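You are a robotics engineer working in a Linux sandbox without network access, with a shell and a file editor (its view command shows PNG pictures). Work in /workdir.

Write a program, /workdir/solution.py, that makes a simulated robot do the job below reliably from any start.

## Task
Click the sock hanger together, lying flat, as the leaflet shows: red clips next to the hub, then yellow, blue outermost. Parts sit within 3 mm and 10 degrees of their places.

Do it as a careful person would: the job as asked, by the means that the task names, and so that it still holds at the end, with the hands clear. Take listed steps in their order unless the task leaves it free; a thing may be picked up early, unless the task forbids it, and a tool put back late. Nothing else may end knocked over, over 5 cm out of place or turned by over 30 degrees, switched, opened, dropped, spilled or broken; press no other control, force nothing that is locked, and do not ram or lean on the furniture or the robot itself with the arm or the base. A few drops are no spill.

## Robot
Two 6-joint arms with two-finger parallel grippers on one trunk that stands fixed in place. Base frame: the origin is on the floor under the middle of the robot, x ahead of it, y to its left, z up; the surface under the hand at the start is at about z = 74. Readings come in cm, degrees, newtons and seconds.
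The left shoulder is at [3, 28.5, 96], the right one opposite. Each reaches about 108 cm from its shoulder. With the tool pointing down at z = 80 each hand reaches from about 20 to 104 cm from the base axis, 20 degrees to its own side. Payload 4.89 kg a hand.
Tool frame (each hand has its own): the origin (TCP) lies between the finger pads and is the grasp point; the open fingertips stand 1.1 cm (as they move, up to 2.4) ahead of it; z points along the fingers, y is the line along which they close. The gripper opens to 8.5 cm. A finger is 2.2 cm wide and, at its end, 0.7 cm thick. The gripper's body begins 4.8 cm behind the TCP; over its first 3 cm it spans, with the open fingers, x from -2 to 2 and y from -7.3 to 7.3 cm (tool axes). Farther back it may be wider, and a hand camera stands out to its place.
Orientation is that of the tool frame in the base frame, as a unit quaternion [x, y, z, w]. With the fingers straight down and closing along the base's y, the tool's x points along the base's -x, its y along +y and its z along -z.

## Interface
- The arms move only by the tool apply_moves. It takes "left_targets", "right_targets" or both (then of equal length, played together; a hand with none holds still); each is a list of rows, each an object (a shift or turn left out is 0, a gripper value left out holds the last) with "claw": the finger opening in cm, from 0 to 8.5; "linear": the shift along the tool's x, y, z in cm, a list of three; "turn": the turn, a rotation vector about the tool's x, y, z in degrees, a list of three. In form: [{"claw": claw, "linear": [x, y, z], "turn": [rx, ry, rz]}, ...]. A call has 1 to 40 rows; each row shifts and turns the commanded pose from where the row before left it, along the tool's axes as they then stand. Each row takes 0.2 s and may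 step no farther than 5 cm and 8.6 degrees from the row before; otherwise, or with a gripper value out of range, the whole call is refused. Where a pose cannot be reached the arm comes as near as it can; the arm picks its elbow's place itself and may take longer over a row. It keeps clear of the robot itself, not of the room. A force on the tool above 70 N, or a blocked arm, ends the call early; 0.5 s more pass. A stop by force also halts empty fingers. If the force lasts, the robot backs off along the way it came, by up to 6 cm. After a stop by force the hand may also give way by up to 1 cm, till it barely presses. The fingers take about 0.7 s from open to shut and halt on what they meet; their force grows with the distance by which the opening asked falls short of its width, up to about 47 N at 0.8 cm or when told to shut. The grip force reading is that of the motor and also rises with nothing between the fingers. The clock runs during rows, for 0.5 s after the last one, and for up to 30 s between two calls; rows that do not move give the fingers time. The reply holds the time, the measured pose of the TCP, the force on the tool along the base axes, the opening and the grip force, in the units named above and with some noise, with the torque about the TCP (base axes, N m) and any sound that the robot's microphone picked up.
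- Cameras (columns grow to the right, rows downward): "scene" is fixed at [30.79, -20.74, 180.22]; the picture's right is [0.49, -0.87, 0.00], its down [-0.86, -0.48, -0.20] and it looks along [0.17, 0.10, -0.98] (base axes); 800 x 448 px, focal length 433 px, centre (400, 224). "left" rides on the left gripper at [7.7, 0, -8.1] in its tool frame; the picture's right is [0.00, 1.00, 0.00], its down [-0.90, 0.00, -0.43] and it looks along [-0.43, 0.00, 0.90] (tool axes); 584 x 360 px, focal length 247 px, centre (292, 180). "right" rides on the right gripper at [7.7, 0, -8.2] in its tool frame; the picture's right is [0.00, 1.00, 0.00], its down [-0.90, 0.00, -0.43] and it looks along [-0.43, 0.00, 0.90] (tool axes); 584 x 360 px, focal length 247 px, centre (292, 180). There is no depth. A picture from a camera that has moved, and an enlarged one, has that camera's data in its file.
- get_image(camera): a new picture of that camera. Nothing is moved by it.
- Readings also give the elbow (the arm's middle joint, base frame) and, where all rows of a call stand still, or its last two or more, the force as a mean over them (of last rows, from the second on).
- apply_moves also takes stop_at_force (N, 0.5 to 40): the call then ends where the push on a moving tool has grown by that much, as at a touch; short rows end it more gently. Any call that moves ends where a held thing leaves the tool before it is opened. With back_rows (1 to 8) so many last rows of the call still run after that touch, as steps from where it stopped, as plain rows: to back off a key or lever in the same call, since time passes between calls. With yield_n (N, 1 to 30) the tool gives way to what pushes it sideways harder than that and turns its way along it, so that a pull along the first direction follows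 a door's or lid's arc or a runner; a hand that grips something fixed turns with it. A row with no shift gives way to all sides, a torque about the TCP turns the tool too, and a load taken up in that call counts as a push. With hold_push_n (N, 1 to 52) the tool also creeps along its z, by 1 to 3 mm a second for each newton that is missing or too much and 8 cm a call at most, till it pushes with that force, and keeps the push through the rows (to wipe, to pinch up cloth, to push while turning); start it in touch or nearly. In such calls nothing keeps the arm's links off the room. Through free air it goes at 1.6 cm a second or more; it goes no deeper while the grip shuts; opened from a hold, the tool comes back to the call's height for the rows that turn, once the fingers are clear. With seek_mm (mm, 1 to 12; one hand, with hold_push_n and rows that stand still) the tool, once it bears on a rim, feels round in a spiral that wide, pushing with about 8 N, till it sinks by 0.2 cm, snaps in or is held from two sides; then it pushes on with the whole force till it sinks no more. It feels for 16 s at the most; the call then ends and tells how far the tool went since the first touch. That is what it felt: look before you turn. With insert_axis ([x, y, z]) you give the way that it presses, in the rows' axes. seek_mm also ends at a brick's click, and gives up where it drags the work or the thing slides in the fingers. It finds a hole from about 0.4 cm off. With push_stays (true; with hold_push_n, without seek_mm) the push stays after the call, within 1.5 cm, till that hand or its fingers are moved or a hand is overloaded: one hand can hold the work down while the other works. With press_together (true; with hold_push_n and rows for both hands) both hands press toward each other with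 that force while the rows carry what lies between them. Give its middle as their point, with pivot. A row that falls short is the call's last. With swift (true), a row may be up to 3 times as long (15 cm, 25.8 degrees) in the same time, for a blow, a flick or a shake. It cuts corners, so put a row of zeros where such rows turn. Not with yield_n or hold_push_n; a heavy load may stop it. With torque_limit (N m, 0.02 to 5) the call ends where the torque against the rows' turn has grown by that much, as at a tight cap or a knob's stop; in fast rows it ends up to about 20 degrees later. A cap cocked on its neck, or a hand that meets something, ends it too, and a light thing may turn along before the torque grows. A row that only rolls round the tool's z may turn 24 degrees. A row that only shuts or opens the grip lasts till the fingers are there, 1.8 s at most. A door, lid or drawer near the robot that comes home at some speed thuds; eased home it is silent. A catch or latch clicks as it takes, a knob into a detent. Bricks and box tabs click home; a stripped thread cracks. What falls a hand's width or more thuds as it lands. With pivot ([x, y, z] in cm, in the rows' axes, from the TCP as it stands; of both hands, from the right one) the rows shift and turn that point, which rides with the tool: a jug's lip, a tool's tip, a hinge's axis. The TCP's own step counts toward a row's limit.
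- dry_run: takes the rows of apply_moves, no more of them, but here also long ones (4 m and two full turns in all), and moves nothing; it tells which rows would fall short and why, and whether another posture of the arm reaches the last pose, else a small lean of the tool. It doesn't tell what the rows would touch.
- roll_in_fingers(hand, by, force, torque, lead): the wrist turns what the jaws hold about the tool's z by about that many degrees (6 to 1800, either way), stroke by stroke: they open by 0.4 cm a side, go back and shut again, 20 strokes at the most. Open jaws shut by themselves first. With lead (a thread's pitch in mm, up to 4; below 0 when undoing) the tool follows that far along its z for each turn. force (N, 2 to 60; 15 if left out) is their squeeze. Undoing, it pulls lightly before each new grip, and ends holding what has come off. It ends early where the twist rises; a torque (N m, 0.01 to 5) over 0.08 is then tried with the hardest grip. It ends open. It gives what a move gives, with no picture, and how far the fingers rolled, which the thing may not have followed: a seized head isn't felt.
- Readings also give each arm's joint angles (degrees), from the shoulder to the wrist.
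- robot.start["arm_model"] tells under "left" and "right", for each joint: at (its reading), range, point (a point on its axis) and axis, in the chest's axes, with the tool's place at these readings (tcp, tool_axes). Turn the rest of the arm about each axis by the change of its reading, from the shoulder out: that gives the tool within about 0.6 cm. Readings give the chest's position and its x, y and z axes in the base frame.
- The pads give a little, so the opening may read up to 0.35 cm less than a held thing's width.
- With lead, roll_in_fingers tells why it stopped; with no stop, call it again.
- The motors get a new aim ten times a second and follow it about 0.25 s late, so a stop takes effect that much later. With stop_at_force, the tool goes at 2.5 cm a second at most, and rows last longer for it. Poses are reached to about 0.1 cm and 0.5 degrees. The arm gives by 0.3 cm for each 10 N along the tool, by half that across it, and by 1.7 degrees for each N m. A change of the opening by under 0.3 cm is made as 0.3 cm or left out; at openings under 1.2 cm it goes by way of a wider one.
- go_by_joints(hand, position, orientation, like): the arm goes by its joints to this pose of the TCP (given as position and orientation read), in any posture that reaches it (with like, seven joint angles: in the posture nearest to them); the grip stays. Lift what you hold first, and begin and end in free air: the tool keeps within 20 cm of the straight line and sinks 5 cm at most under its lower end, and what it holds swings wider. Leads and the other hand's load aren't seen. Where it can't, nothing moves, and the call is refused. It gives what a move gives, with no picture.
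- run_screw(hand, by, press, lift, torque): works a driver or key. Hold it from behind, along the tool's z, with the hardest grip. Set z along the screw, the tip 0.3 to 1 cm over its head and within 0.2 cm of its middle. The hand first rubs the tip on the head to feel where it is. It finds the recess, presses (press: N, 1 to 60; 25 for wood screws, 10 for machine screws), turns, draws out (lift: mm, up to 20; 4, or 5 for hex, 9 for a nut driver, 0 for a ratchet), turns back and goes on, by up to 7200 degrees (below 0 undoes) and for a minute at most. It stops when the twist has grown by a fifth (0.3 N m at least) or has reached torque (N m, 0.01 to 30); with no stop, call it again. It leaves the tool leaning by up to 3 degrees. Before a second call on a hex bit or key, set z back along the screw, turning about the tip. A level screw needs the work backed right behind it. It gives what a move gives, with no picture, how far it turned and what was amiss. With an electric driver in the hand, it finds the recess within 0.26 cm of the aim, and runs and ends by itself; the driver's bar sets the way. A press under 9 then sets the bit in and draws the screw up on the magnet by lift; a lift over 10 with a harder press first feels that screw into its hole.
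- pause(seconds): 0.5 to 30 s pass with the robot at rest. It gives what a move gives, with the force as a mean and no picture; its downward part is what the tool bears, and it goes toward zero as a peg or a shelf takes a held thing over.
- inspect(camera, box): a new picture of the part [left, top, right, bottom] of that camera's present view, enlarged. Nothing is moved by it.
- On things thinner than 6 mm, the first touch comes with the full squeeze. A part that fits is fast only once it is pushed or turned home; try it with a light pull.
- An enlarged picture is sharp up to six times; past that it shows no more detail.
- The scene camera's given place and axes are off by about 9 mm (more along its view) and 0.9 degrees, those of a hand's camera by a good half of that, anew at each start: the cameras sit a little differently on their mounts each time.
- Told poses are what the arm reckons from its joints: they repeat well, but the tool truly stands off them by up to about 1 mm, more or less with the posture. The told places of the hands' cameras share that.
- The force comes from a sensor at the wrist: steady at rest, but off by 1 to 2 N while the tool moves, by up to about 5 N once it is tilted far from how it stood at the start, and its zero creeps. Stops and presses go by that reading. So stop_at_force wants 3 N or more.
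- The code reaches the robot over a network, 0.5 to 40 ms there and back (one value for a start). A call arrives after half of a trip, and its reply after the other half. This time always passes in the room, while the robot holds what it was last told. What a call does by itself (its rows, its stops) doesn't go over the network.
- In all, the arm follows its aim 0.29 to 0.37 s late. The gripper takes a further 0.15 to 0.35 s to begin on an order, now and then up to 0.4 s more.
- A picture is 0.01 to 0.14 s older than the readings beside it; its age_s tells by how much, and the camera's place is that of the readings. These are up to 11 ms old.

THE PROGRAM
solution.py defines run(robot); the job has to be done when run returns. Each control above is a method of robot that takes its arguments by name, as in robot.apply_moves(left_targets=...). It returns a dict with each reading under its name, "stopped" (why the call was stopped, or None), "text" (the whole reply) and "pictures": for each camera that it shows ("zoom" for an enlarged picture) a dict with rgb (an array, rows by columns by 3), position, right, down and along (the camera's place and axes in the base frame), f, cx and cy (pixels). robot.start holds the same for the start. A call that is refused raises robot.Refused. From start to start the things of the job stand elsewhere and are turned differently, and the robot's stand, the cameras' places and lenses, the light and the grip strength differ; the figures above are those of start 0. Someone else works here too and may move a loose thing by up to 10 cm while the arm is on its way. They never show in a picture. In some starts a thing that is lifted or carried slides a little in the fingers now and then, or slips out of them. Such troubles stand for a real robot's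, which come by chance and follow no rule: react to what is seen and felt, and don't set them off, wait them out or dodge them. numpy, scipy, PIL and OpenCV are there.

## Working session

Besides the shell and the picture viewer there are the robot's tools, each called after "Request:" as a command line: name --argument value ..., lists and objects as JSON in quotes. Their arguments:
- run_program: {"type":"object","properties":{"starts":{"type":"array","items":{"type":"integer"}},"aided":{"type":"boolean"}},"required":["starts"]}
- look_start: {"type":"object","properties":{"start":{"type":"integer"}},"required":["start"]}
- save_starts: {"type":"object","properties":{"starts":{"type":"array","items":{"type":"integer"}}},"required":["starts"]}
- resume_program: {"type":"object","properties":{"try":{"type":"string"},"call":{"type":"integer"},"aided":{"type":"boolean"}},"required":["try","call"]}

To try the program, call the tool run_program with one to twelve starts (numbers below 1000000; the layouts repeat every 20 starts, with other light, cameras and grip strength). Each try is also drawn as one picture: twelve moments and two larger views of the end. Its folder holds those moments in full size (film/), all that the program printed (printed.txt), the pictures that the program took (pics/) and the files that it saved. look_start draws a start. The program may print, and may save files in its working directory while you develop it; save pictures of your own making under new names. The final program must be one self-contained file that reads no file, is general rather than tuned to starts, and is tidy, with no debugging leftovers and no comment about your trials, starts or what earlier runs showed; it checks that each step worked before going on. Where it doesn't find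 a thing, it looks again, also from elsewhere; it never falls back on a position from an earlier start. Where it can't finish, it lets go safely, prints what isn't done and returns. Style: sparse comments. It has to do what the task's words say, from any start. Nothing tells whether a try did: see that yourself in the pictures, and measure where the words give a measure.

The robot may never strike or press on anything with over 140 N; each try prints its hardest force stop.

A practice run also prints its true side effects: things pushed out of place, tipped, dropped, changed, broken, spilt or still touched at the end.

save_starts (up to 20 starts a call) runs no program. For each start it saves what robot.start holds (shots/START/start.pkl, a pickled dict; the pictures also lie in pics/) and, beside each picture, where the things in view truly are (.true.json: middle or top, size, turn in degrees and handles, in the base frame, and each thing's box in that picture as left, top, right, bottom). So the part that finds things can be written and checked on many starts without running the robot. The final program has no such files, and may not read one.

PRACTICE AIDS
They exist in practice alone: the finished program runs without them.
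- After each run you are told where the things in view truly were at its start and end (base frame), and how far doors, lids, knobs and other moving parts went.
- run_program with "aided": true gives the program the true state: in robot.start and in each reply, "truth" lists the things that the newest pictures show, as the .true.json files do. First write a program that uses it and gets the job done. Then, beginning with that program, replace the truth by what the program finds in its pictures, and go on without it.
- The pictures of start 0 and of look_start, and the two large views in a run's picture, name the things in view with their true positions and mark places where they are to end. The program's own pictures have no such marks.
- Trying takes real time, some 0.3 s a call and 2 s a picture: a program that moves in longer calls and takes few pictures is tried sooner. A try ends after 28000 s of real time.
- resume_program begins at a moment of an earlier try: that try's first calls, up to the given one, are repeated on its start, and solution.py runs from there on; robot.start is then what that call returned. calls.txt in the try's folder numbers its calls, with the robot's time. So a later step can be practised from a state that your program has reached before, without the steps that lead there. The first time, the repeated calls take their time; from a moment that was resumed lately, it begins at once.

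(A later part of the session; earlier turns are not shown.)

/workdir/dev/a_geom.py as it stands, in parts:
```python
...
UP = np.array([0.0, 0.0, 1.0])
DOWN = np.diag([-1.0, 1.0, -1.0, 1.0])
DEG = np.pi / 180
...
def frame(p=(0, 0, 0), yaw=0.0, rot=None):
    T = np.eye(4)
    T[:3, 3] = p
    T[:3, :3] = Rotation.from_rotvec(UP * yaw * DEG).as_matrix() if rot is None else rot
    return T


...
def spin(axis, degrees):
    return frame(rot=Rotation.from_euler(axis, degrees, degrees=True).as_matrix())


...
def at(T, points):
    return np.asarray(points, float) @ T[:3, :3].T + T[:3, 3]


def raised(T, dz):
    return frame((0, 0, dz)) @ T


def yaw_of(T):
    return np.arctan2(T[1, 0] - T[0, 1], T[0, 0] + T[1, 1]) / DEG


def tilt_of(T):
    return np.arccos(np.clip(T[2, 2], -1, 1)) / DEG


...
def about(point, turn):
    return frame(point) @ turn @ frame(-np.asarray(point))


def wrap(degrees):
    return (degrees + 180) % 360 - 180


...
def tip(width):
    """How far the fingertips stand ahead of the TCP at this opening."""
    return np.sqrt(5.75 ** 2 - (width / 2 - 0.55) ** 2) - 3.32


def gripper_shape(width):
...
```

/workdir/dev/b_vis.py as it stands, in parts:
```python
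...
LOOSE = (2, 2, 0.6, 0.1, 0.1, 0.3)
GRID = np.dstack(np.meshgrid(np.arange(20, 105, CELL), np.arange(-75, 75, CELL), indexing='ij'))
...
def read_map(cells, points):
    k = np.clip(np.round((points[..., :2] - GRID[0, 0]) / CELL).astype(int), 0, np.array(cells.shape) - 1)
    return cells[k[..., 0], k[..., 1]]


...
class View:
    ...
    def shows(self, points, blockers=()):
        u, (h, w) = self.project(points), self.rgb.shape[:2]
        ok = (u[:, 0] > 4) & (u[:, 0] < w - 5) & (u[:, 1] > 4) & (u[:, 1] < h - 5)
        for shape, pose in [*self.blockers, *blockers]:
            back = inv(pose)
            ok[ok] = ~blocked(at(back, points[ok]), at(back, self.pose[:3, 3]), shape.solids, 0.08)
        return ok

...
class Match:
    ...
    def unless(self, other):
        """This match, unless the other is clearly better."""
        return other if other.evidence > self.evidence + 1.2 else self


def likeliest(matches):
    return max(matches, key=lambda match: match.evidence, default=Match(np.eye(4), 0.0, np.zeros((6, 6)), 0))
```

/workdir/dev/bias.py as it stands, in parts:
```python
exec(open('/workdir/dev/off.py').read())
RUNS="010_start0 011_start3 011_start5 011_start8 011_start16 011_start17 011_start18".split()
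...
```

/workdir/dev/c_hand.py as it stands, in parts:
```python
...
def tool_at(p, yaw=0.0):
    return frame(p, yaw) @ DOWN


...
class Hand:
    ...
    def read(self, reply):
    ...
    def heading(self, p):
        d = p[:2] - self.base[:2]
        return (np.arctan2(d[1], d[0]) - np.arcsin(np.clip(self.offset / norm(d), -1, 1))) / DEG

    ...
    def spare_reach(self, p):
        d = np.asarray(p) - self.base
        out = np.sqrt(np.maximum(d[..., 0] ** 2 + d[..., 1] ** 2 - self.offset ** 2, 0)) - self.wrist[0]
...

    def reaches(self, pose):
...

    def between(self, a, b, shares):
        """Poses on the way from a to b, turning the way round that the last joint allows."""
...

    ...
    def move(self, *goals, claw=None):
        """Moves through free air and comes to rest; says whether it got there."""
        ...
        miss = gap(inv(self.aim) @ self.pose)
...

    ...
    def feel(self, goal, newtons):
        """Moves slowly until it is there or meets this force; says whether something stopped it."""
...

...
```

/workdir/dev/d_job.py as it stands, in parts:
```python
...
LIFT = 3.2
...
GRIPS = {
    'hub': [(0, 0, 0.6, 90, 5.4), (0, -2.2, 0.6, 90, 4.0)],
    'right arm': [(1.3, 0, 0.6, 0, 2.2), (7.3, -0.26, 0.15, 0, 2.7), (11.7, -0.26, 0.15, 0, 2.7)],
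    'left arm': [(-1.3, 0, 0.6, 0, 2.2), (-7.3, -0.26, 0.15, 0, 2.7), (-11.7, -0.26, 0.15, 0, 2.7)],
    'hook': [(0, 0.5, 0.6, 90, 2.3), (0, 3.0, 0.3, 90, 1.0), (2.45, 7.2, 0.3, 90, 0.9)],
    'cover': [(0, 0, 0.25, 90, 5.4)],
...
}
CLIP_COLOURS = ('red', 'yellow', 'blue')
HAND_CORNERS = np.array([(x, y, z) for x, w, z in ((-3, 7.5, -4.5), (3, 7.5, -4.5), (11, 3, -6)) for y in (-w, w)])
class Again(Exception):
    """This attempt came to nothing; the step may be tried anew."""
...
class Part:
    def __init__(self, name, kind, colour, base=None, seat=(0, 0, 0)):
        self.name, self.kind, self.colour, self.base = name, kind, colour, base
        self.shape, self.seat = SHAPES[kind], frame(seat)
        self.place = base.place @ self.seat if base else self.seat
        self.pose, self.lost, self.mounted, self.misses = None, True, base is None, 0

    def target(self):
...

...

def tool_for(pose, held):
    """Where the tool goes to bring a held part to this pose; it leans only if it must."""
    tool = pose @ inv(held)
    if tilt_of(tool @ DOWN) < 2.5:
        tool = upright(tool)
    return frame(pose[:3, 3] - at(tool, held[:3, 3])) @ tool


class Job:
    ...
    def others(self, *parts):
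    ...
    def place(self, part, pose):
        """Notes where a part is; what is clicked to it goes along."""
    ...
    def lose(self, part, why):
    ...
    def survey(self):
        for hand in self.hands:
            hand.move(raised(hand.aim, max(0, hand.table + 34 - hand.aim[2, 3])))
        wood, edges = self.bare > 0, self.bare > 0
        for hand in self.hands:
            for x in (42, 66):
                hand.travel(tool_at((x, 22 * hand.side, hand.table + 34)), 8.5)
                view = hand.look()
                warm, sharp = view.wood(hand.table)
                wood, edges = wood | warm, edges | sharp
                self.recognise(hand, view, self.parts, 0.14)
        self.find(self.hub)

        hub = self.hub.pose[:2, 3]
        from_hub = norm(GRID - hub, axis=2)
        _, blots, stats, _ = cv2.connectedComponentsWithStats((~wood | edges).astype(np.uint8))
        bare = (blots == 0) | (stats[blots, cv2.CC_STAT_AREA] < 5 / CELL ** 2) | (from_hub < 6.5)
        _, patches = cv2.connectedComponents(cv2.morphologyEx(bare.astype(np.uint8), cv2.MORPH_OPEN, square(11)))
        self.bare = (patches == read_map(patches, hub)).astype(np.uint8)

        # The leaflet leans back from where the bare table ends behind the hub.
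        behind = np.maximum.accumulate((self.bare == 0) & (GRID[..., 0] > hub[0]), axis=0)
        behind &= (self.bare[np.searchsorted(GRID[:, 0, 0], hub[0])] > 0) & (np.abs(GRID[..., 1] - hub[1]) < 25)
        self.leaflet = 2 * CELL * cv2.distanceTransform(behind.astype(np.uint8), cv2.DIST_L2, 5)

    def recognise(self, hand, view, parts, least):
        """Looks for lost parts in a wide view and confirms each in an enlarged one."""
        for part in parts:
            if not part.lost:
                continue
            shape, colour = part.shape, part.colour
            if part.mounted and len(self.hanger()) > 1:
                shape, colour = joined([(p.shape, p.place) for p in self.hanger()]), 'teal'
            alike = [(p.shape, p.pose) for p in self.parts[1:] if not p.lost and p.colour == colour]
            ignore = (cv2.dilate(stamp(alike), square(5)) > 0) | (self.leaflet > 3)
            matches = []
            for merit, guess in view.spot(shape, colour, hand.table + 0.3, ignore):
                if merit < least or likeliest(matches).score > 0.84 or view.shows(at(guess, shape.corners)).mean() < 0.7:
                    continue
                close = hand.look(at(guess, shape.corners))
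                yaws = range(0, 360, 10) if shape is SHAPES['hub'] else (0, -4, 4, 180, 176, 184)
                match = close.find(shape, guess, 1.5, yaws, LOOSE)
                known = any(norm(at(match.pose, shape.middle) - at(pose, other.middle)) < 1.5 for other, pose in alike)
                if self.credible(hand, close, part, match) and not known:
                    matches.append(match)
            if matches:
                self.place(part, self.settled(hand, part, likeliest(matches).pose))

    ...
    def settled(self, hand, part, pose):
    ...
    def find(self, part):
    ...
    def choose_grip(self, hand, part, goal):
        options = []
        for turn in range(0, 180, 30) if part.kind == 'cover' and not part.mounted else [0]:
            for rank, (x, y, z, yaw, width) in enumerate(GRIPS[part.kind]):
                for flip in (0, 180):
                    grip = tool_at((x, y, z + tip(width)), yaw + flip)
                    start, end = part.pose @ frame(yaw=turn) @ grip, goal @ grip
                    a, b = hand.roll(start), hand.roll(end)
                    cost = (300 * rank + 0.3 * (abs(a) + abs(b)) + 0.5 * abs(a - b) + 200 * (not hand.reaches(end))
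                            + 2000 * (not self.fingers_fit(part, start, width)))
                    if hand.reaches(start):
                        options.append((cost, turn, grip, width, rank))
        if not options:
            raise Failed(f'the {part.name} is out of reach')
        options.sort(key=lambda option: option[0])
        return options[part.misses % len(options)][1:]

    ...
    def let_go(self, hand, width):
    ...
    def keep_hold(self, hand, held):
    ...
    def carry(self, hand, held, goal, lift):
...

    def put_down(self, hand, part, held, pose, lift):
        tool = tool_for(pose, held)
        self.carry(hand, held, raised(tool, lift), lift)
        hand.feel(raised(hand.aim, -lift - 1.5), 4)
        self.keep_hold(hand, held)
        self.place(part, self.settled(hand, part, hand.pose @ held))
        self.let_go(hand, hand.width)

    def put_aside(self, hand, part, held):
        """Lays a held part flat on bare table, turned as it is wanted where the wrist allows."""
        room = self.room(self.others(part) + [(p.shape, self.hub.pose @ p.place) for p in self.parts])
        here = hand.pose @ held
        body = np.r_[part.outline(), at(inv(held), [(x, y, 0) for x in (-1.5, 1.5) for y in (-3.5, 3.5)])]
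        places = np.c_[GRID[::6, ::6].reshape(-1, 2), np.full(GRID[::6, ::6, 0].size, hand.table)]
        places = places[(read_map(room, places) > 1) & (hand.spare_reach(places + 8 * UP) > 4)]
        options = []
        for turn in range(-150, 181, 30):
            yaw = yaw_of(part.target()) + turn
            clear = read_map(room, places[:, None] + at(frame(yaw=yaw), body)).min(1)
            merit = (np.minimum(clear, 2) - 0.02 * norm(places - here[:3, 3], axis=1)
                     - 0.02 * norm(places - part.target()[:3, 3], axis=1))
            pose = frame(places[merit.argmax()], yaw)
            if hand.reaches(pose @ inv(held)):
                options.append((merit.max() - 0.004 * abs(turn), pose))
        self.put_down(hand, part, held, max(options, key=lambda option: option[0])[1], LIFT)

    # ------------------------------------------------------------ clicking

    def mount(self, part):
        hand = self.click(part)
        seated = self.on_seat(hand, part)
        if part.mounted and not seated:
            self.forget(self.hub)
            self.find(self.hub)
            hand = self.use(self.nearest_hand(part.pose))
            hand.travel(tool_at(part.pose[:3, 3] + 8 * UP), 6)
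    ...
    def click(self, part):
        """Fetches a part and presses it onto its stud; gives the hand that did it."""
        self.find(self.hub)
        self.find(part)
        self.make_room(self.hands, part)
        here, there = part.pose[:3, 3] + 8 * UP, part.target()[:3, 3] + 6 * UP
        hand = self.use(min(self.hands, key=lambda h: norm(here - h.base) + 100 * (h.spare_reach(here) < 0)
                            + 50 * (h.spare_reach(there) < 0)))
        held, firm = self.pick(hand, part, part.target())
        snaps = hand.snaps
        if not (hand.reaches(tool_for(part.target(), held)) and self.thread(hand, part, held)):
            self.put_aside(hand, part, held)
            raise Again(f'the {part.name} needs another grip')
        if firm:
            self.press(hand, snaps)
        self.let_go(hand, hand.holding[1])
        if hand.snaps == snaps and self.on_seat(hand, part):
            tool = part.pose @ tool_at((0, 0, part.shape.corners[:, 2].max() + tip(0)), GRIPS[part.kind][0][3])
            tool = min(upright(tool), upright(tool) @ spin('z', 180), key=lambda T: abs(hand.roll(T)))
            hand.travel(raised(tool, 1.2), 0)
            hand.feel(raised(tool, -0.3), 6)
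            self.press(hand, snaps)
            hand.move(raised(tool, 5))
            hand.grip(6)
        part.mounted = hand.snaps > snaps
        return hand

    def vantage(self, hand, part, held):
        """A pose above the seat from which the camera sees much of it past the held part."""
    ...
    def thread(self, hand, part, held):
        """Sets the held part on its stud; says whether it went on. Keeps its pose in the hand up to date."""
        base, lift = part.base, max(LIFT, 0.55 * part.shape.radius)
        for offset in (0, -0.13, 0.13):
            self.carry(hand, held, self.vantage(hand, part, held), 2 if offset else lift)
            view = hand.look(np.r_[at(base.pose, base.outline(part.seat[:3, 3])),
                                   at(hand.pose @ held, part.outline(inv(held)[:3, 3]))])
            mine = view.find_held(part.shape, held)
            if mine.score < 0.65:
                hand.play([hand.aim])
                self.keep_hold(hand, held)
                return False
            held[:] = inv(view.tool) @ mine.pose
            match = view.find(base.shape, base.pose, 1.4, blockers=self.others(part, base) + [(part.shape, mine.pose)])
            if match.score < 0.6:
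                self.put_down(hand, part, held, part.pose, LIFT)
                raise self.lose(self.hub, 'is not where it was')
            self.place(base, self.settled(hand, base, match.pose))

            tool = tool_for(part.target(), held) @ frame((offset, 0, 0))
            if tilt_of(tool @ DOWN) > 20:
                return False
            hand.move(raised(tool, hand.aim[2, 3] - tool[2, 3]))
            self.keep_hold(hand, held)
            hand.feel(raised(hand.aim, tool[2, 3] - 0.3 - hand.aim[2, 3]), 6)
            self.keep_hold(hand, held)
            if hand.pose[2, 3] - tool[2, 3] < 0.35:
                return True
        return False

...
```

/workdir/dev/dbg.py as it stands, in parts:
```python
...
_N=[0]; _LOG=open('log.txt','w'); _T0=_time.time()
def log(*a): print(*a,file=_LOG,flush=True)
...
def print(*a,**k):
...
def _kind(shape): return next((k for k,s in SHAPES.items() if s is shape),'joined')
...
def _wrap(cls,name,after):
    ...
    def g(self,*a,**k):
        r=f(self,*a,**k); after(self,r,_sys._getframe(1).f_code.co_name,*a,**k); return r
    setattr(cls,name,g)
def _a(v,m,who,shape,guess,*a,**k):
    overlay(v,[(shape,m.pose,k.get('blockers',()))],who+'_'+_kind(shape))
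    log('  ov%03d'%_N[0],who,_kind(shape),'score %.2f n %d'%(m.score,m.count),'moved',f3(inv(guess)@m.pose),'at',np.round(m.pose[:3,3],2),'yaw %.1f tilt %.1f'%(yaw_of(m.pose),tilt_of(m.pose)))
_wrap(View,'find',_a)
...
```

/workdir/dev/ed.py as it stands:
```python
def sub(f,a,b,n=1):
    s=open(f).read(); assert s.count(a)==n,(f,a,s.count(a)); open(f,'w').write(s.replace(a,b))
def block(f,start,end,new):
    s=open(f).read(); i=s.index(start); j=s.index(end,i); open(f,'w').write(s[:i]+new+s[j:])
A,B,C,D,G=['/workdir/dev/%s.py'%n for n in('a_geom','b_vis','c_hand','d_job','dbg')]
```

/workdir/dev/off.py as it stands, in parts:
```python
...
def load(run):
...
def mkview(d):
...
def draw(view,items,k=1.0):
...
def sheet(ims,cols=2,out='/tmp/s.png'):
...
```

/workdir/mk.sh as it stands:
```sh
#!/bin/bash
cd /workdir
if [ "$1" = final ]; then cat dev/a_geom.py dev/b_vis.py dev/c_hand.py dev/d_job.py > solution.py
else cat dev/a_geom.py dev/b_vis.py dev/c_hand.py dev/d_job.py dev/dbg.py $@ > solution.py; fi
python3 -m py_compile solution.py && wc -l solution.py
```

View /tmp/s.png

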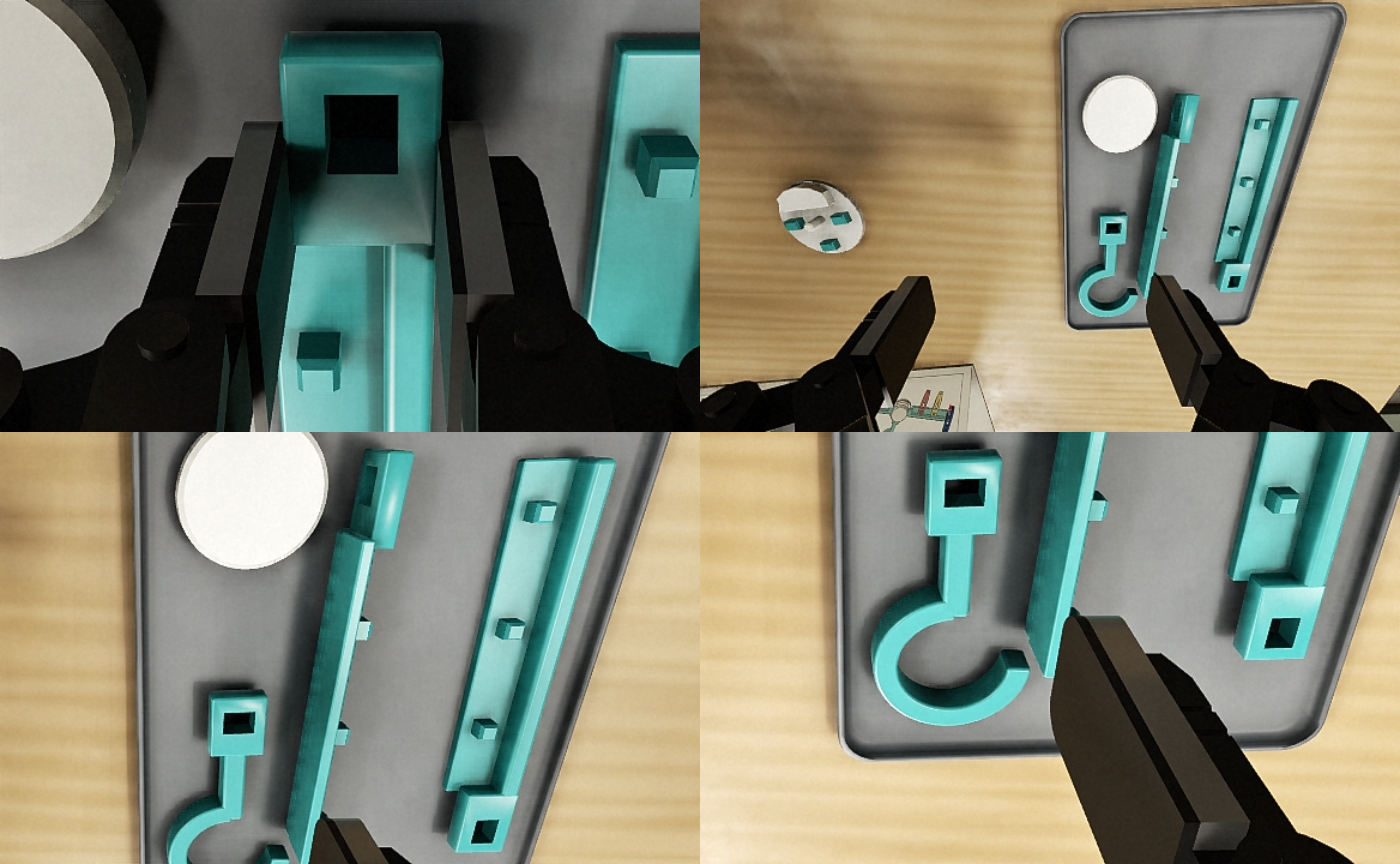

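```bash
cd /workdir && python3 - <<'E'
exec(open('/workdir/dev/ed.py').read())
sub(D,"CLIP_COLOURS = ","""# Ways to take a part that has rolled over: its roll about its length, the point for the fingertips, width.
ROLLED_GRIPS = {
    'right arm': [(-90, (7.3, -0.8, 0.23), 0.46), (-180, (7.3, -0.26, 0.9), 2.7)],
    'left arm': [(-90, (-7.3, -0.8, 0.23), 0.46), (-180, (-7.3, -0.26, 0.9), 2.7)],
    'clip': [(-90, (0.2, -3, 0.58), 1.16), (90, (-0.2, -3, 0.58), 1.16), (-180, (0, -3.4, 0.7), 1.8)],
}
CLIP_COLOURS = """)
sub(D,"""        self.place = base.place @ self.seat if base else self.seat
""","""        self.place = base.place @ self.seat if base else self.seat
        self.along, self.across = 'xy' if 'arm' in kind else 'yx'
""")
sub(D,"""

def tool_for(""",'''
    def fallen(self, flat):
        """Poses in which a fall may have left it: leaning, on its side or on its back."""
        slope = 0.7 / self.shape.radius / DEG
        for roll in (0, -20, 20, *(grip[0] for grip in ROLLED_GRIPS.get(self.kind, ()))):
            for pitch in (0, -slope, slope):
                pose = flat @ about(self.shape.middle, spin(self.across, pitch) @ spin(self.along, roll))
                yield raised(pose, flat[2, 3] - at(pose, self.shape.corners)[:, 2].min())

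    def rolled(self):
        """The entry of ROLLED_GRIPS for the way it lies, or None if it is right side up."""
        return max([None, *ROLLED_GRIPS.get(self.kind, ())],
                   key=lambda grip: (self.pose @ spin(self.along, -grip[0] if grip else 0))[2, 2])

    def grips(self):
        if not self.rolled():
            return [(tool_at((x, y, z + tip(width)), yaw), width) for x, y, z, yaw, width in GRIPS[self.kind]]
        roll, point, width = self.rolled()
        turn = spin(self.along, roll)
        return [(inv(turn) @ tool_at(at(turn, point) + tip(width) * UP, GRIPS[self.kind][0][3]), width)]


def tool_for(''')
sub(D,"""                match = close.find(shape, guess, 1.5, yaws, LOOSE)
""","""                match = close.find(shape, guess, 1.5, yaws, LOOSE)
                if match.score < 0.88 and part.pose is not None and not part.mounted:
                    match = match.unless(likeliest(close.find(shape, pose, 1.5, yaws, LOOSE) for pose in part.fallen(guess)))
""")
sub(D,"""            for rank, (x, y, z, yaw, width) in enumerate(GRIPS[part.kind]):
                for flip in (0, 180):
                    grip = tool_at((x, y, z + tip(width)), yaw + flip)
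                    start, end = part.pose @ frame(yaw=turn) @ grip, goal @ grip
""","""            for rank, (way, width) in enumerate(part.grips()):
                for grip in (way, way @ spin('z', 180)):
                    start = part.pose @ frame(yaw=turn) @ grip
                    end = start if part.rolled() else goal @ grip
""")
block(D,"    def put_down","    # ------------------------------------------------------------ clicking",'''    def put_down(self, hand, part, held, pose, lift):
        tool = tool_for(pose, held)
        self.carry(hand, held, raised(tool, lift), lift)
        hand.feel(raised(hand.aim, -lift - 1.5), 4)
        self.keep_hold(hand, held)
        self.place(part, self.settled(hand, part, hand.pose @ held))
        if tilt_of(tool @ DOWN) > 30:
            hand.move(raised(hand.aim, 0.5))
        self.let_go(hand, hand.width)

    def put_aside(self, hand, part, held):
        """Lays a held part on bare table. One that had rolled over is tipped back toward its bottom."""
        roll = part.rolled()[0] if part.rolled() else 0
        rest = spin(part.along, np.sign(roll) * {0: 0, 90: 45, 180: 110}[abs(roll)])
        gripper = at(rest @ inv(held), np.concatenate(gripper_shape(hand.width + 1.4).outlines))
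        body = np.r_[at(rest, part.shape.point[::3]), part.shape.point[::3], gripper]
        lowest = body[:, 2].min()
        body = body[body[:, 2] < lowest + 6]
        planned = [] if roll else [(p.shape, self.hub.pose @ p.place) for p in self.parts]
        room = self.room(self.others(part) + planned)
        places = np.c_[GRID[::6, ::6].reshape(-1, 2), np.full(GRID[::6, ::6, 0].size, hand.table - lowest)]
        places = places[(read_map(room, places) > 1) & (hand.spare_reach(places + 8 * UP) > 4)]
        nearness = -0.02 * (norm(places - hand.pose[:3, 3], axis=1) + norm(places - part.target()[:3, 3], axis=1))
        options = []
        for yaw in range(0, 360, 15):
            merit = np.minimum(read_map(room, places[:, None] + at(frame(yaw=yaw), body)).min(1), 2) + nearness
            pose = frame(places[merit.argmax()], yaw) @ rest
            tool = pose @ inv(held)
            if hand.reaches(tool):
                # The wrist keeps clear of the table and the leaflet when the tool leans sideways.
                forward = abs((frame(yaw=-hand.heading(tool[:3, 3])) @ tool)[0, 2])
                options.append((merit.max() - 6 * forward - 0.003 * abs(wrap(yaw - yaw_of(part.target()))), pose))
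        self.put_down(hand, part, held, max(options, key=lambda option: option[0])[1], LIFT)

''')
sub(D,"""        if not (hand.reaches(tool_for(part.target(), held)) and self.thread(hand, part, held)):
            self.put_aside(hand, part, held)
            raise Again(f'the {part.name} needs another grip')
""","""        if part.rolled() or not (hand.reaches(tool_for(part.target(), held)) and self.thread(hand, part, held)):
            self.put_aside(hand, part, held)
            raise self.lose(part, 'needs another grip')
""")
sub(D,"""        base, lift = part.base, max(LIFT, 0.55 * part.shape.radius)
""","""        base = part.base
""")
sub(D,"2 if offset else lift)","2 if offset else LIFT)")
sub(G,"who+'_'+_kind(shape))\n    log('  ov%03d'%_N[0],who,","who+'_'+_kind(shape))\n    log('  ov%03d'%_N[0],who,")
sub(G,"        r=f(self,*a,**k); after(self,r,_sys._getframe(1).f_code.co_name,*a,**k); return r","""        r=f(self,*a,**k); fr=_sys._getframe(1)
        while fr.f_code.co_name in('<genexpr>','likeliest'): fr=fr.f_back
        after(self,r,fr.f_code.co_name,*a,**k); return r""")
E
cat > /tmp/c.py <<'E'
exec(open('/workdir/dev/off.py').read())
ims=[]; part=Part('a','right arm','teal'); sh=part.shape
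V=[d for d in load('012_start15') if d['who']=='recognise' and d['n']>24]
for d in V:
    v=mkview(d)
    # guess as spot would give it
    g=frame((45.4,28.6,74.3),-1)@frame(-sh.middle*(1,1,0))
    if v.shows(at(g,sh.corners)).mean()<0.7: continue
    t0=time.time(); yaws=(0,-4,4,180,176,184)
    ms=[v.find(sh,p,1.5,yaws,LOOSE) for p in part.fallen(g)]
    m=likeliest(ms); part.pose=m.pose
    print(d['n'],' '.join('%.2f'%x.score for x in ms),m.count,np.round(at(m.pose,sh.middle),2),'tilt %.1f'%tilt_of(m.pose),part.rolled(),'%.1fs'%(time.time()-t0))
    ims.append(draw(v,[(sh,m.pose,())]))
sheet(ims[:6],3)
E
python3 /tmp/c.py
```

```text
25 0.45 0.40 0.41 0.45 0.38 0.36 0.41 0.42 0.46 0.83 0.83 0.83 0.50 0.50 0.43 282 [45.4  28.97 75.83] tilt 89.5 (-90, (7.3, -0.8, 0.23), 0.46) 2.0s
27 0.47 0.41 0.37 0.45 0.42 0.37 0.39 0.37 0.41 0.81 0.81 0.81 0.44 0.45 0.50 335 [45.39 28.95 75.94] tilt 88.9 (-90, (7.3, -0.8, 0.23), 0.46) 2.1s
30 0.48 0.46 0.42 0.60 0.57 0.52 0.53 0.54 0.52 0.91 0.90 0.92 0.48 0.48 0.42 279 [45.43 28.96 75.9 ] tilt 89.1 (-90, (7.3, -0.8, 0.23), 0.46) 2.0s
34 0.46 0.46 0.43 0.46 0.46 0.43 0.50 0.50 0.46 0.87 0.77 0.86 0.51 0.49 0.48 174 [45.43 28.97 75.82] tilt 90.0 (-90, (7.3, -0.8, 0.23), 0.46) 2.0s
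```

View /tmp/s.png

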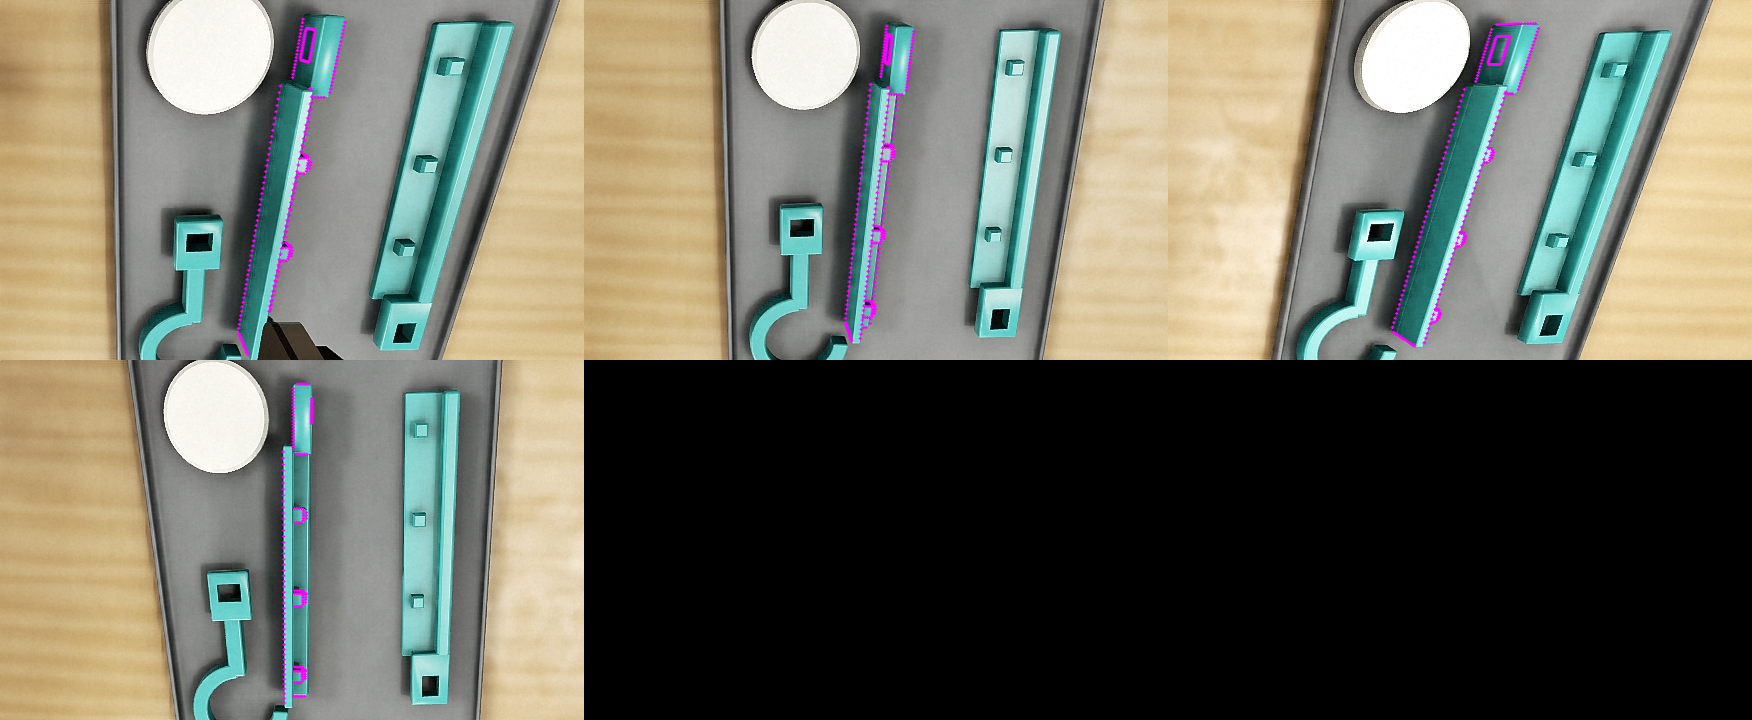

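```bash
cd /workdir && cat > dev/sab.py <<'E'


# ================= practice-only sabotage
_done=set(); _rng=[None]; MODE=[None]
_init=Job.__init__
def _i(self,robot):
    _init(self,robot)
    seed=int(abs(robot.start['left_position'][0]*1000+robot.start['right_position'][1]*77)); _rng[0]=np.random.default_rng(seed)
    MODE[0]=MODES[seed%len(MODES)]; log('MODE',MODE[0],_os.getcwd())
Job.__init__=_i
_thread=Job.thread
def thread(self,hand,part,held):
    rng=_rng[0]
    if part.name in _done or MODE[0]=='none' or (part.kind=='clip' and rng.random()<0.4):
        _done.add(part.name); return _thread(self,hand,part,held)
    _done.add(part.name)
    if MODE[0]=='drop':
        a=raised(hand.aim,LIFT); t=rng.uniform(0.05,1)
        goal=hand.between(a,self.vantage(hand,part,held),[t])[0]
        hand.move(a,goal); hand.grip(hand.width+0.8); log('SABOTAGE dropped',part.name,'at %.2f'%t)
        self.keep_hold(hand,held)
    if MODE[0]=='roll' and part.kind in ROLLED_GRIPS:
        roll=-180 if rng.random()<0.6 else -90
        real=Part.rolled; sp=spin
        ang=rng.choice([70,-70,-70])
        globals()['spin']=lambda axis,d: sp(axis,ang if abs(d) in(45,110) else d)
        Part.rolled=lambda p:(roll,)
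        try: self.put_aside(hand,part,held)
        finally: Part.rolled=real; globals()['spin']=sp
        log('SABOTAGE rolled',part.name,ang)
        raise self.lose(part,'was rolled')
    return _thread(self,hand,part,held)
Job.thread=thread
E
echo "MODES=['drop']" > /tmp/m.py; ./mk.sh dev/sab.py /tmp/m.py
```

```text
1271 solution.py
```

Request:
run_program --starts '[15,19,21,22,24,27]'

```text
start 15: the program ran to its end; ended at 711 s after 367 calls; force stops 0; side effects: none; picture: runs/013_start15/film.png
truly, at the start (base frame, cm): hanger hub middle [47.1, -0.5, 75.0], turned -83.0 degrees; left hanger arm middle [45.8, 36.3, 75.2], turned 2.0 degrees; right hanger arm middle [45.6, 30.9, 75.2], turned 2.0 degrees; hanger hook middle [51.9, 25.2, 75.2], turned -88.0 degrees; hub cover middle [38.4, 24.9, 75.0], turned -88.0 degrees; red sock clip middle [55.7, -26.3, 75.1], turned -86.0 degrees; yellow sock clip middle [43.5, -37.6, 75.1], turned -86.0 degrees; blue sock clip middle [43.1, -32.4, 75.1], turned -86.0 degrees; red sock clip middle [56.5, -36.6, 75.1], turned -86.0 degrees; yellow sock clip middle [42.7, -27.2, 75.1], turned -86.0 degrees; blue sock clip middle [56.1, -31.4, 75.1], turned -86.0 degrees; grey arm tray middle [45.8, 30.3, 74.5], turned -88.0 degrees; sock hanger leaflet middle [77.7, -9.2, 87.3], turned -84.0 degrees; grey clip tray middle [48.4, -32.0, 74.5], turned -86.0 degrees
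truly, at the end (base frame, cm): hanger hub middle [47.3, -0.9, 75.1], turned -80.0 degrees; left hanger arm middle [45.4, 8.4, 74.7], turned -80.0 degrees; right hanger arm middle [48.8, -10.1, 74.7], turned -79.0 degrees; hanger hook middle [54.1, 0.4, 74.7], turned -80.0 degrees; hub cover middle [47.3, -0.9, 76.0], turned -111.0 degrees; red sock clip middle [44.8, -8.6, 74.6], turned -79.0 degrees; yellow sock clip middle [43.5, -37.6, 75.1], turned -86.0 degrees; blue sock clip middle [43.1, -32.4, 75.1], turned -86.0 degrees; red sock clip middle [35.4, 3.8, 74.9], turned -40.0 degrees; yellow sock clip middle [42.7, -27.2, 75.1], turned -86.0 degrees; blue sock clip middle [56.1, -31.4, 75.1], turned -86.0 degrees; grey clip tray middle [48.4, -32.0, 74.5], turned -86.0 degrees; grey arm tray middle [45.8, 30.3, 74.5], turned -88.0 degrees
Trying again: the right arm is not where it was
Trying again: the right arm slipped out
Trying again: the left arm slipped out
Trying again: the hook slipped out
Trying again: the cover slipped out
Trying again: the red clip of the left arm slipped out
Trying again: the red clip of the left arm needs another grip
Trying again: the red clip of the left arm needs another grip
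Trying again: the red clip of the left arm needs another grip
Trying again: the red clip of the left arm needs another grip
Trying again: the red clip of the left arm needs another grip
Trying again: the red clip of the left arm needs another grip
Trying again: the red clip of the left arm needs another grip
Trying again: the red clip of the left arm needs another grip
Trying again: the red clip of the left arm needs another grip
Trying again: the red clip of the left arm needs another grip
Trying again: the red clip of the left arm needs another grip
Stopped: the red clip of the left arm needs another grip
Not clicked on: red clip of the left arm, yellow clip of the right arm, yellow clip of the left arm, blue clip of the right arm, blue clip of the left arm

start 19: the program ran to its end; ended at 871 s after 427 calls; force stops 0; side effects: none; picture: runs/013_start19/film.png
truly, at the start (base frame, cm): hanger hub middle [67.2, 5.4, 75.0], turned -76.0 degrees; left hanger arm middle [60.6, 45.6, 75.2], turned -3.0 degrees; right hanger arm middle [59.9, 40.2, 75.2], turned -3.0 degrees; hanger hook middle [65.7, 34.1, 75.2], turned -93.0 degrees; hub cover middle [55.2, 33.6, 75.0], turned 154.0 degrees; red sock clip middle [68.3, -17.8, 75.1], turned -89.0 degrees; yellow sock clip middle [55.6, -28.4, 75.1], turned -89.0 degrees; blue sock clip middle [55.4, -23.2, 75.1], turned -89.0 degrees; red sock clip middle [68.6, -28.1, 75.1], turned -89.0 degrees; yellow sock clip middle [55.3, -18.0, 75.1], turned -89.0 degrees; blue sock clip middle [68.4, -22.9, 75.1], turned -89.0 degrees; grey clip tray middle [60.7, -23.1, 74.5], turned -89.0 degrees; grey arm tray middle [60.0, 39.7, 74.5], turned -93.0 degrees; sock hanger leaflet middle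 [90.8, 8.5, 87.3], turned -77.0 degrees
truly, at the end (base frame, cm): hanger hub middle [63.5, 8.5, 75.1], turned -71.0 degrees; left hanger arm middle [60.3, 17.3, 74.7], turned -72.0 degrees; right hanger arm middle [66.3, -0.5, 74.7], turned -71.0 degrees; hanger hook middle [70.0, 10.6, 74.7], turned -71.0 degrees; hub cover middle [63.5, 8.5, 76.0], turned 58.0 degrees; red sock clip middle [67.0, -12.9, 74.6], turned -92.0 degrees; yellow sock clip middle [54.5, -28.2, 75.1], turned -92.0 degrees; blue sock clip middle [54.7, -23.0, 75.1], turned -91.0 degrees; red sock clip middle [67.6, -28.5, 75.1], turned -91.0 degrees; yellow sock clip middle [54.8, -17.8, 75.1], turned -91.0 degrees; blue sock clip middle [67.8, -23.2, 75.1], turned -91.0 degrees; grey arm tray middle [60.0, 39.7, 74.5], turned -93.0 degrees; grey clip tray middle [60.0, -23.1, 74.5], turned -92.0 degrees
Trying again: the right arm slipped out
Trying again: the left arm slipped out
Trying again: the left arm slipped out
Trying again: the hook slipped out
Trying again: the cover slipped out
Trying again: the red clip of the right arm slipped out
Trying again: the hub is not where it was
Trying again: the hub is not where it was
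Trying again: the hub is not where it was
Trying again: the hub is not where it was
Trying again: the hub is not where it was
Trying again: the hub is not where it was
Trying again: the hub is not where it was
Trying again: the hub is not where it was
Trying again: the hub is not where it was
Trying again: the hub is not where it was
Trying again: the hub is not where it was
Stopped: the hub is not where it was
Not clicked on: red clip of the right arm, red clip of the left arm, yellow clip of the right arm, yellow clip of the left arm, blue clip of the right arm, blue clip of the left arm

start 21: the program ran to its end; ended at 771 s after 422 calls; force stops 0; side effects: none; picture: runs/013_start21/film.png
truly, at the start (base frame, cm): hanger hub middle [63.8, 1.7, 75.0], turned -76.0 degrees; left hanger arm middle [63.1, 35.8, 75.2], turned -6.0 degrees; right hanger arm middle [62.1, 30.5, 75.2], turned -6.0 degrees; hanger hook middle [67.6, 24.0, 75.2], turned -96.0 degrees; hub cover middle [54.2, 25.6, 75.0], turned -96.0 degrees; red sock clip middle [69.3, -27.9, 75.1], turned -95.0 degrees; yellow sock clip middle [55.4, -37.1, 75.1], turned -95.0 degrees; blue sock clip middle [55.9, -31.9, 75.1], turned -95.0 degrees; red sock clip middle [68.4, -38.3, 75.1], turned -95.0 degrees; yellow sock clip middle [56.4, -26.7, 75.1], turned -95.0 degrees; blue sock clip middle [68.9, -33.1, 75.1], turned -95.0 degrees; grey arm tray middle [62.3, 29.9, 74.5], turned -96.0 degrees; grey clip tray middle [61.2, -32.4, 74.5], turned -95.0 degrees; sock hanger leaflet middle [89.3, -4.7, 87.3], turned -90.0 degrees
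truly, at the end (base frame, cm): hanger hub middle [62.9, -0.6, 75.1], turned -66.0 degrees; left hanger arm middle [58.9, 7.9, 74.7], turned -67.0 degrees; right hanger arm middle [66.4, -9.3, 74.7], turned -66.0 degrees; hanger hook middle [69.1, 2.1, 74.7], turned -66.0 degrees; hub cover middle [62.9, -0.6, 76.0], turned 157.0 degrees; red sock clip middle [62.1, -8.7, 74.6], turned -67.0 degrees; yellow sock clip middle [55.4, -37.1, 75.1], turned -95.0 degrees; blue sock clip middle [55.9, -31.9, 75.1], turned -95.0 degrees; red sock clip middle [54.0, 3.8, 74.9], turned 161.0 degrees; yellow sock clip middle [56.4, -26.7, 75.1], turned -95.0 degrees; blue sock clip middle [68.9, -33.1, 75.1], turned -95.0 degrees; grey clip tray middle [61.2, -32.4, 74.5], turned -95.0 degrees; grey arm tray middle [62.3, 29.9, 74.5], turned -96.0 degrees
Trying again: the right arm slipped out
Trying again: the left arm slipped out
Trying again: the hook slipped out
Trying again: the cover slipped out
Trying again: the red clip of the left arm slipped out
Trying again: the red clip of the left arm needs another grip
Trying again: the red clip of the left arm needs another grip
Trying again: the red clip of the left arm needs another grip
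Trying again: the red clip of the left arm needs another grip
Trying again: the red clip of the left arm needs another grip
Trying again: the red clip of the left arm needs another grip
Trying again: the red clip of the left arm needs another grip
Trying again: the red clip of the left arm needs another grip
Trying again: the red clip of the left arm needs another grip
Trying again: the red clip of the left arm needs another grip
Trying again: the red clip of the left arm needs another grip
Stopped: the red clip of the left arm needs another grip
Not clicked on: red clip of the left arm, yellow clip of the right arm, yellow clip of the left arm, blue clip of the right arm, blue clip of the left arm

start 22: the program ran to its end; ended at 669 s after 364 calls; force stops 0; side effects: none; picture: runs/013_start22/film.png
truly, at the start (base frame, cm): hanger hub middle [49.7, 11.0, 75.0], turned -77.0 degrees; left hanger arm middle [45.2, 45.7, 75.2], turned 2.0 degrees; right hanger arm middle [44.9, 40.3, 75.2], turned 2.0 degrees; hanger hook middle [51.3, 34.6, 75.2], turned -88.0 degrees; hub cover middle [37.8, 34.3, 75.0], turned -88.0 degrees; red sock clip middle [52.7, -19.3, 75.1], turned -93.0 degrees; yellow sock clip middle [39.2, -29.0, 75.1], turned -93.0 degrees; blue sock clip middle [39.5, -23.8, 75.1], turned -93.0 degrees; red sock clip middle [52.2, -29.7, 75.1], turned -93.0 degrees; yellow sock clip middle [39.7, -18.6, 75.1], turned -93.0 degrees; blue sock clip middle [52.5, -24.5, 75.1], turned -93.0 degrees; grey clip tray middle [44.7, -24.1, 74.5], turned -93.0 degrees; grey arm tray middle [45.2, 39.7, 74.5], turned -88.0 degrees; sock hanger leaflet middle [75.6, 6.3, 87.3], turned -81.0 degrees
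truly, at the end (base frame, cm): hanger hub middle [47.8, 11.1, 75.1], turned -60.0 degrees; left hanger arm middle [42.7, 19.0, 74.7], turned -59.0 degrees; right hanger arm middle [52.2, 2.8, 74.7], turned -60.0 degrees; hanger hook middle [53.7, 14.5, 74.7], turned -60.0 degrees; hub cover middle [47.8, 11.1, 76.0], turned 70.0 degrees; red sock clip middle [47.9, 3.0, 74.6], turned -61.0 degrees; yellow sock clip middle [38.7, -12.3, 74.6], turned -94.0 degrees; blue sock clip middle [39.5, -23.8, 75.1], turned -93.0 degrees; red sock clip middle [40.8, 15.2, 74.6], turned -59.0 degrees; yellow sock clip middle [50.2, -0.9, 74.6], turned -60.0 degrees; blue sock clip middle [52.5, -24.5, 75.1], turned -93.0 degrees; grey arm tray middle [45.2, 39.7, 74.5], turned -88.0 degrees; grey clip tray middle [44.7, -24.1, 74.5], turned -93.0 degrees
Trying again: the right arm slipped out
Trying again: the left arm slipped out
Trying again: the hook slipped out
Trying again: the cover slipped out
Trying again: the red clip of the right arm slipped out
Trying again: the yellow clip of the right arm slipped out
Trying again: the yellow clip of the left arm slipped out
Trying again: the fingers did not get the yellow clip of the left arm
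Trying again: the fingers did not get the yellow clip of the left arm
Trying again: the fingers did not get the yellow clip of the left arm
Trying again: the fingers did not get the yellow clip of the left arm
Trying again: the fingers did not get the yellow clip of the left arm
Trying again: the fingers did not get the yellow clip of the left arm
Trying again: the fingers did not get the yellow clip of the left arm
Trying again: the fingers did not get the yellow clip of the left arm
Trying again: the fingers did not get the yellow clip of the left arm
Trying again: the fingers did not get the yellow clip of the left arm
Trying again: the fingers did not get the yellow clip of the left arm
Stopped: the fingers did not get the yellow clip of the left arm
Not clicked on: yellow clip of the left arm, blue clip of the right arm, blue clip of the left arm

start 24: the program ran to its end; ended at 137 s after 86 calls; force stops 0; side effects: none; picture: runs/013_start24/film.png
truly, at the start (base frame, cm): hanger hub middle [63.5, 6.3, 75.0], turned -87.0 degrees; left hanger arm middle [65.5, 46.2, 75.2], turned -2.0 degrees; right hanger arm middle [65.0, 40.8, 75.2], turned -2.0 degrees; hanger hook middle [71.0, 34.8, 75.2], turned -92.0 degrees; hub cover middle [57.5, 35.2, 75.0], turned -92.0 degrees; red sock clip middle [69.7, -17.9, 75.1], turned -92.0 degrees; yellow sock clip middle [56.3, -27.7, 75.1], turned -92.0 degrees; blue sock clip middle [56.5, -22.5, 75.1], turned -92.0 degrees; red sock clip middle [69.3, -28.3, 75.1], turned -92.0 degrees; yellow sock clip middle [56.8, -17.3, 75.1], turned -92.0 degrees; blue sock clip middle [69.5, -23.1, 75.1], turned -92.0 degrees; grey clip tray middle [61.8, -22.7, 74.5], turned -92.0 degrees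; grey arm tray middle [65.2, 40.2, 74.5], turned -92.0 degrees
truly, at the end (base frame, cm): hanger hub middle [62.5, 9.4, 75.1], turned -75.0 degrees; left hanger arm middle [65.5, 46.2, 75.2], turned -2.0 degrees; right hanger arm middle [65.0, 40.8, 75.2], turned -2.0 degrees; hanger hook middle [71.0, 34.8, 75.2], turned -92.0 degrees; hub cover middle [57.5, 35.2, 75.0], turned -92.0 degrees; red sock clip middle [69.7, -17.9, 75.1], turned -92.0 degrees; yellow sock clip middle [56.3, -27.7, 75.1], turned -92.0 degrees; blue sock clip middle [56.5, -22.5, 75.1], turned -92.0 degrees; red sock clip middle [69.3, -28.3, 75.1], turned -92.0 degrees; yellow sock clip middle [56.8, -17.3, 75.1], turned -92.0 degrees; blue sock clip middle [69.5, -23.1, 75.1], turned -92.0 degrees; grey arm tray middle [65.2, 40.2, 74.5], turned -92.0 degrees
Stopped: the right arm is nowhere to be seen
Not clicked on: right arm, left arm, hook, cover, red clip of the right arm, red clip of the left arm, yellow clip of the right arm, yellow clip of the left arm, blue clip of the right arm, blue clip of the left arm

start 27: the program ran to its end; ended at 634 s after 352 calls; force stops 0; side effects: none; picture: runs/013_start27/film.png
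truly, at the start (base frame, cm): hanger hub middle [46.9, 2.3, 75.0], turned -110.0 degrees; left hanger arm middle [45.3, 41.2, 75.2], turned -3.0 degrees; right hanger arm middle [44.7, 35.8, 75.2], turned -3.0 degrees; hanger hook middle [50.5, 29.6, 75.2], turned -93.0 degrees; hub cover middle [37.1, 30.4, 75.0], turned -93.0 degrees; red sock clip middle [55.8, -21.5, 75.1], turned -82.0 degrees; yellow sock clip middle [44.3, -33.6, 75.1], turned -82.0 degrees; blue sock clip middle [43.6, -28.4, 75.1], turned -82.0 degrees; red sock clip middle [57.2, -31.8, 75.1], turned -82.0 degrees; yellow sock clip middle [42.9, -23.3, 75.1], turned -82.0 degrees; blue sock clip middle [56.5, -26.7, 75.1], turned -82.0 degrees; sock hanger leaflet middle [71.3, 7.4, 87.3], turned -89.0 degrees; grey clip tray middle [48.8, -27.7, 74.5], turned -82.0 degrees; grey arm tray middle [44.8, 35.2, 74.5], turned -93.0 degrees
truly, at the end (base frame, cm): hanger hub middle [43.3, 3.5, 75.1], turned -106.0 degrees; left hanger arm middle [45.7, 12.6, 74.7], turned -106.0 degrees; right hanger arm middle [40.3, -5.4, 74.7], turned -107.0 degrees; hanger hook middle [49.9, 1.6, 74.7], turned -106.0 degrees; hub cover middle [43.3, 3.5, 76.0], turned 123.0 degrees; red sock clip middle [37.5, -2.1, 74.6], turned -108.0 degrees; yellow sock clip middle [44.3, -33.6, 75.1], turned -82.0 degrees; blue sock clip middle [43.6, -28.4, 75.1], turned -82.0 degrees; red sock clip middle [41.6, 11.4, 74.6], turned -106.0 degrees; yellow sock clip middle [41.5, -17.5, 74.6], turned 114.0 degrees; blue sock clip middle [56.5, -26.7, 75.1], turned -82.0 degrees; grey arm tray middle [44.8, 35.2, 74.5], turned -93.0 degrees; grey clip tray middle [48.8, -27.7, 74.5], turned -82.0 degrees
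Trying again: the right arm slipped out
Trying again: the right arm slipped out
Trying again: the left arm slipped out
Trying again: the hook slipped out
Trying again: the cover slipped out
Trying again: the yellow clip of the right arm slipped out
Trying again: the fingers did not get the yellow clip of the right arm
Trying again: the fingers did not get the yellow clip of the right arm
Trying again: the fingers did not get the yellow clip of the right arm
Trying again: the fingers did not get the yellow clip of the right arm
Trying again: the fingers did not get the yellow clip of the right arm
Trying again: the fingers did not get the yellow clip of the right arm
Trying again: the fingers did not get the yellow clip of the right arm
Trying again: the fingers did not get the yellow clip of the right arm
Trying again: the fingers did not get the yellow clip of the right arm
Trying again: the fingers did not get the yellow clip of the right arm
Trying again: the fingers did not get the yellow clip of the right arm
Stopped: the fingers did not get the yellow clip of the right arm
Not clicked on: yellow clip of the right arm, yellow clip of the left arm, blue clip of the right arm, blue clip of the left arm
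```

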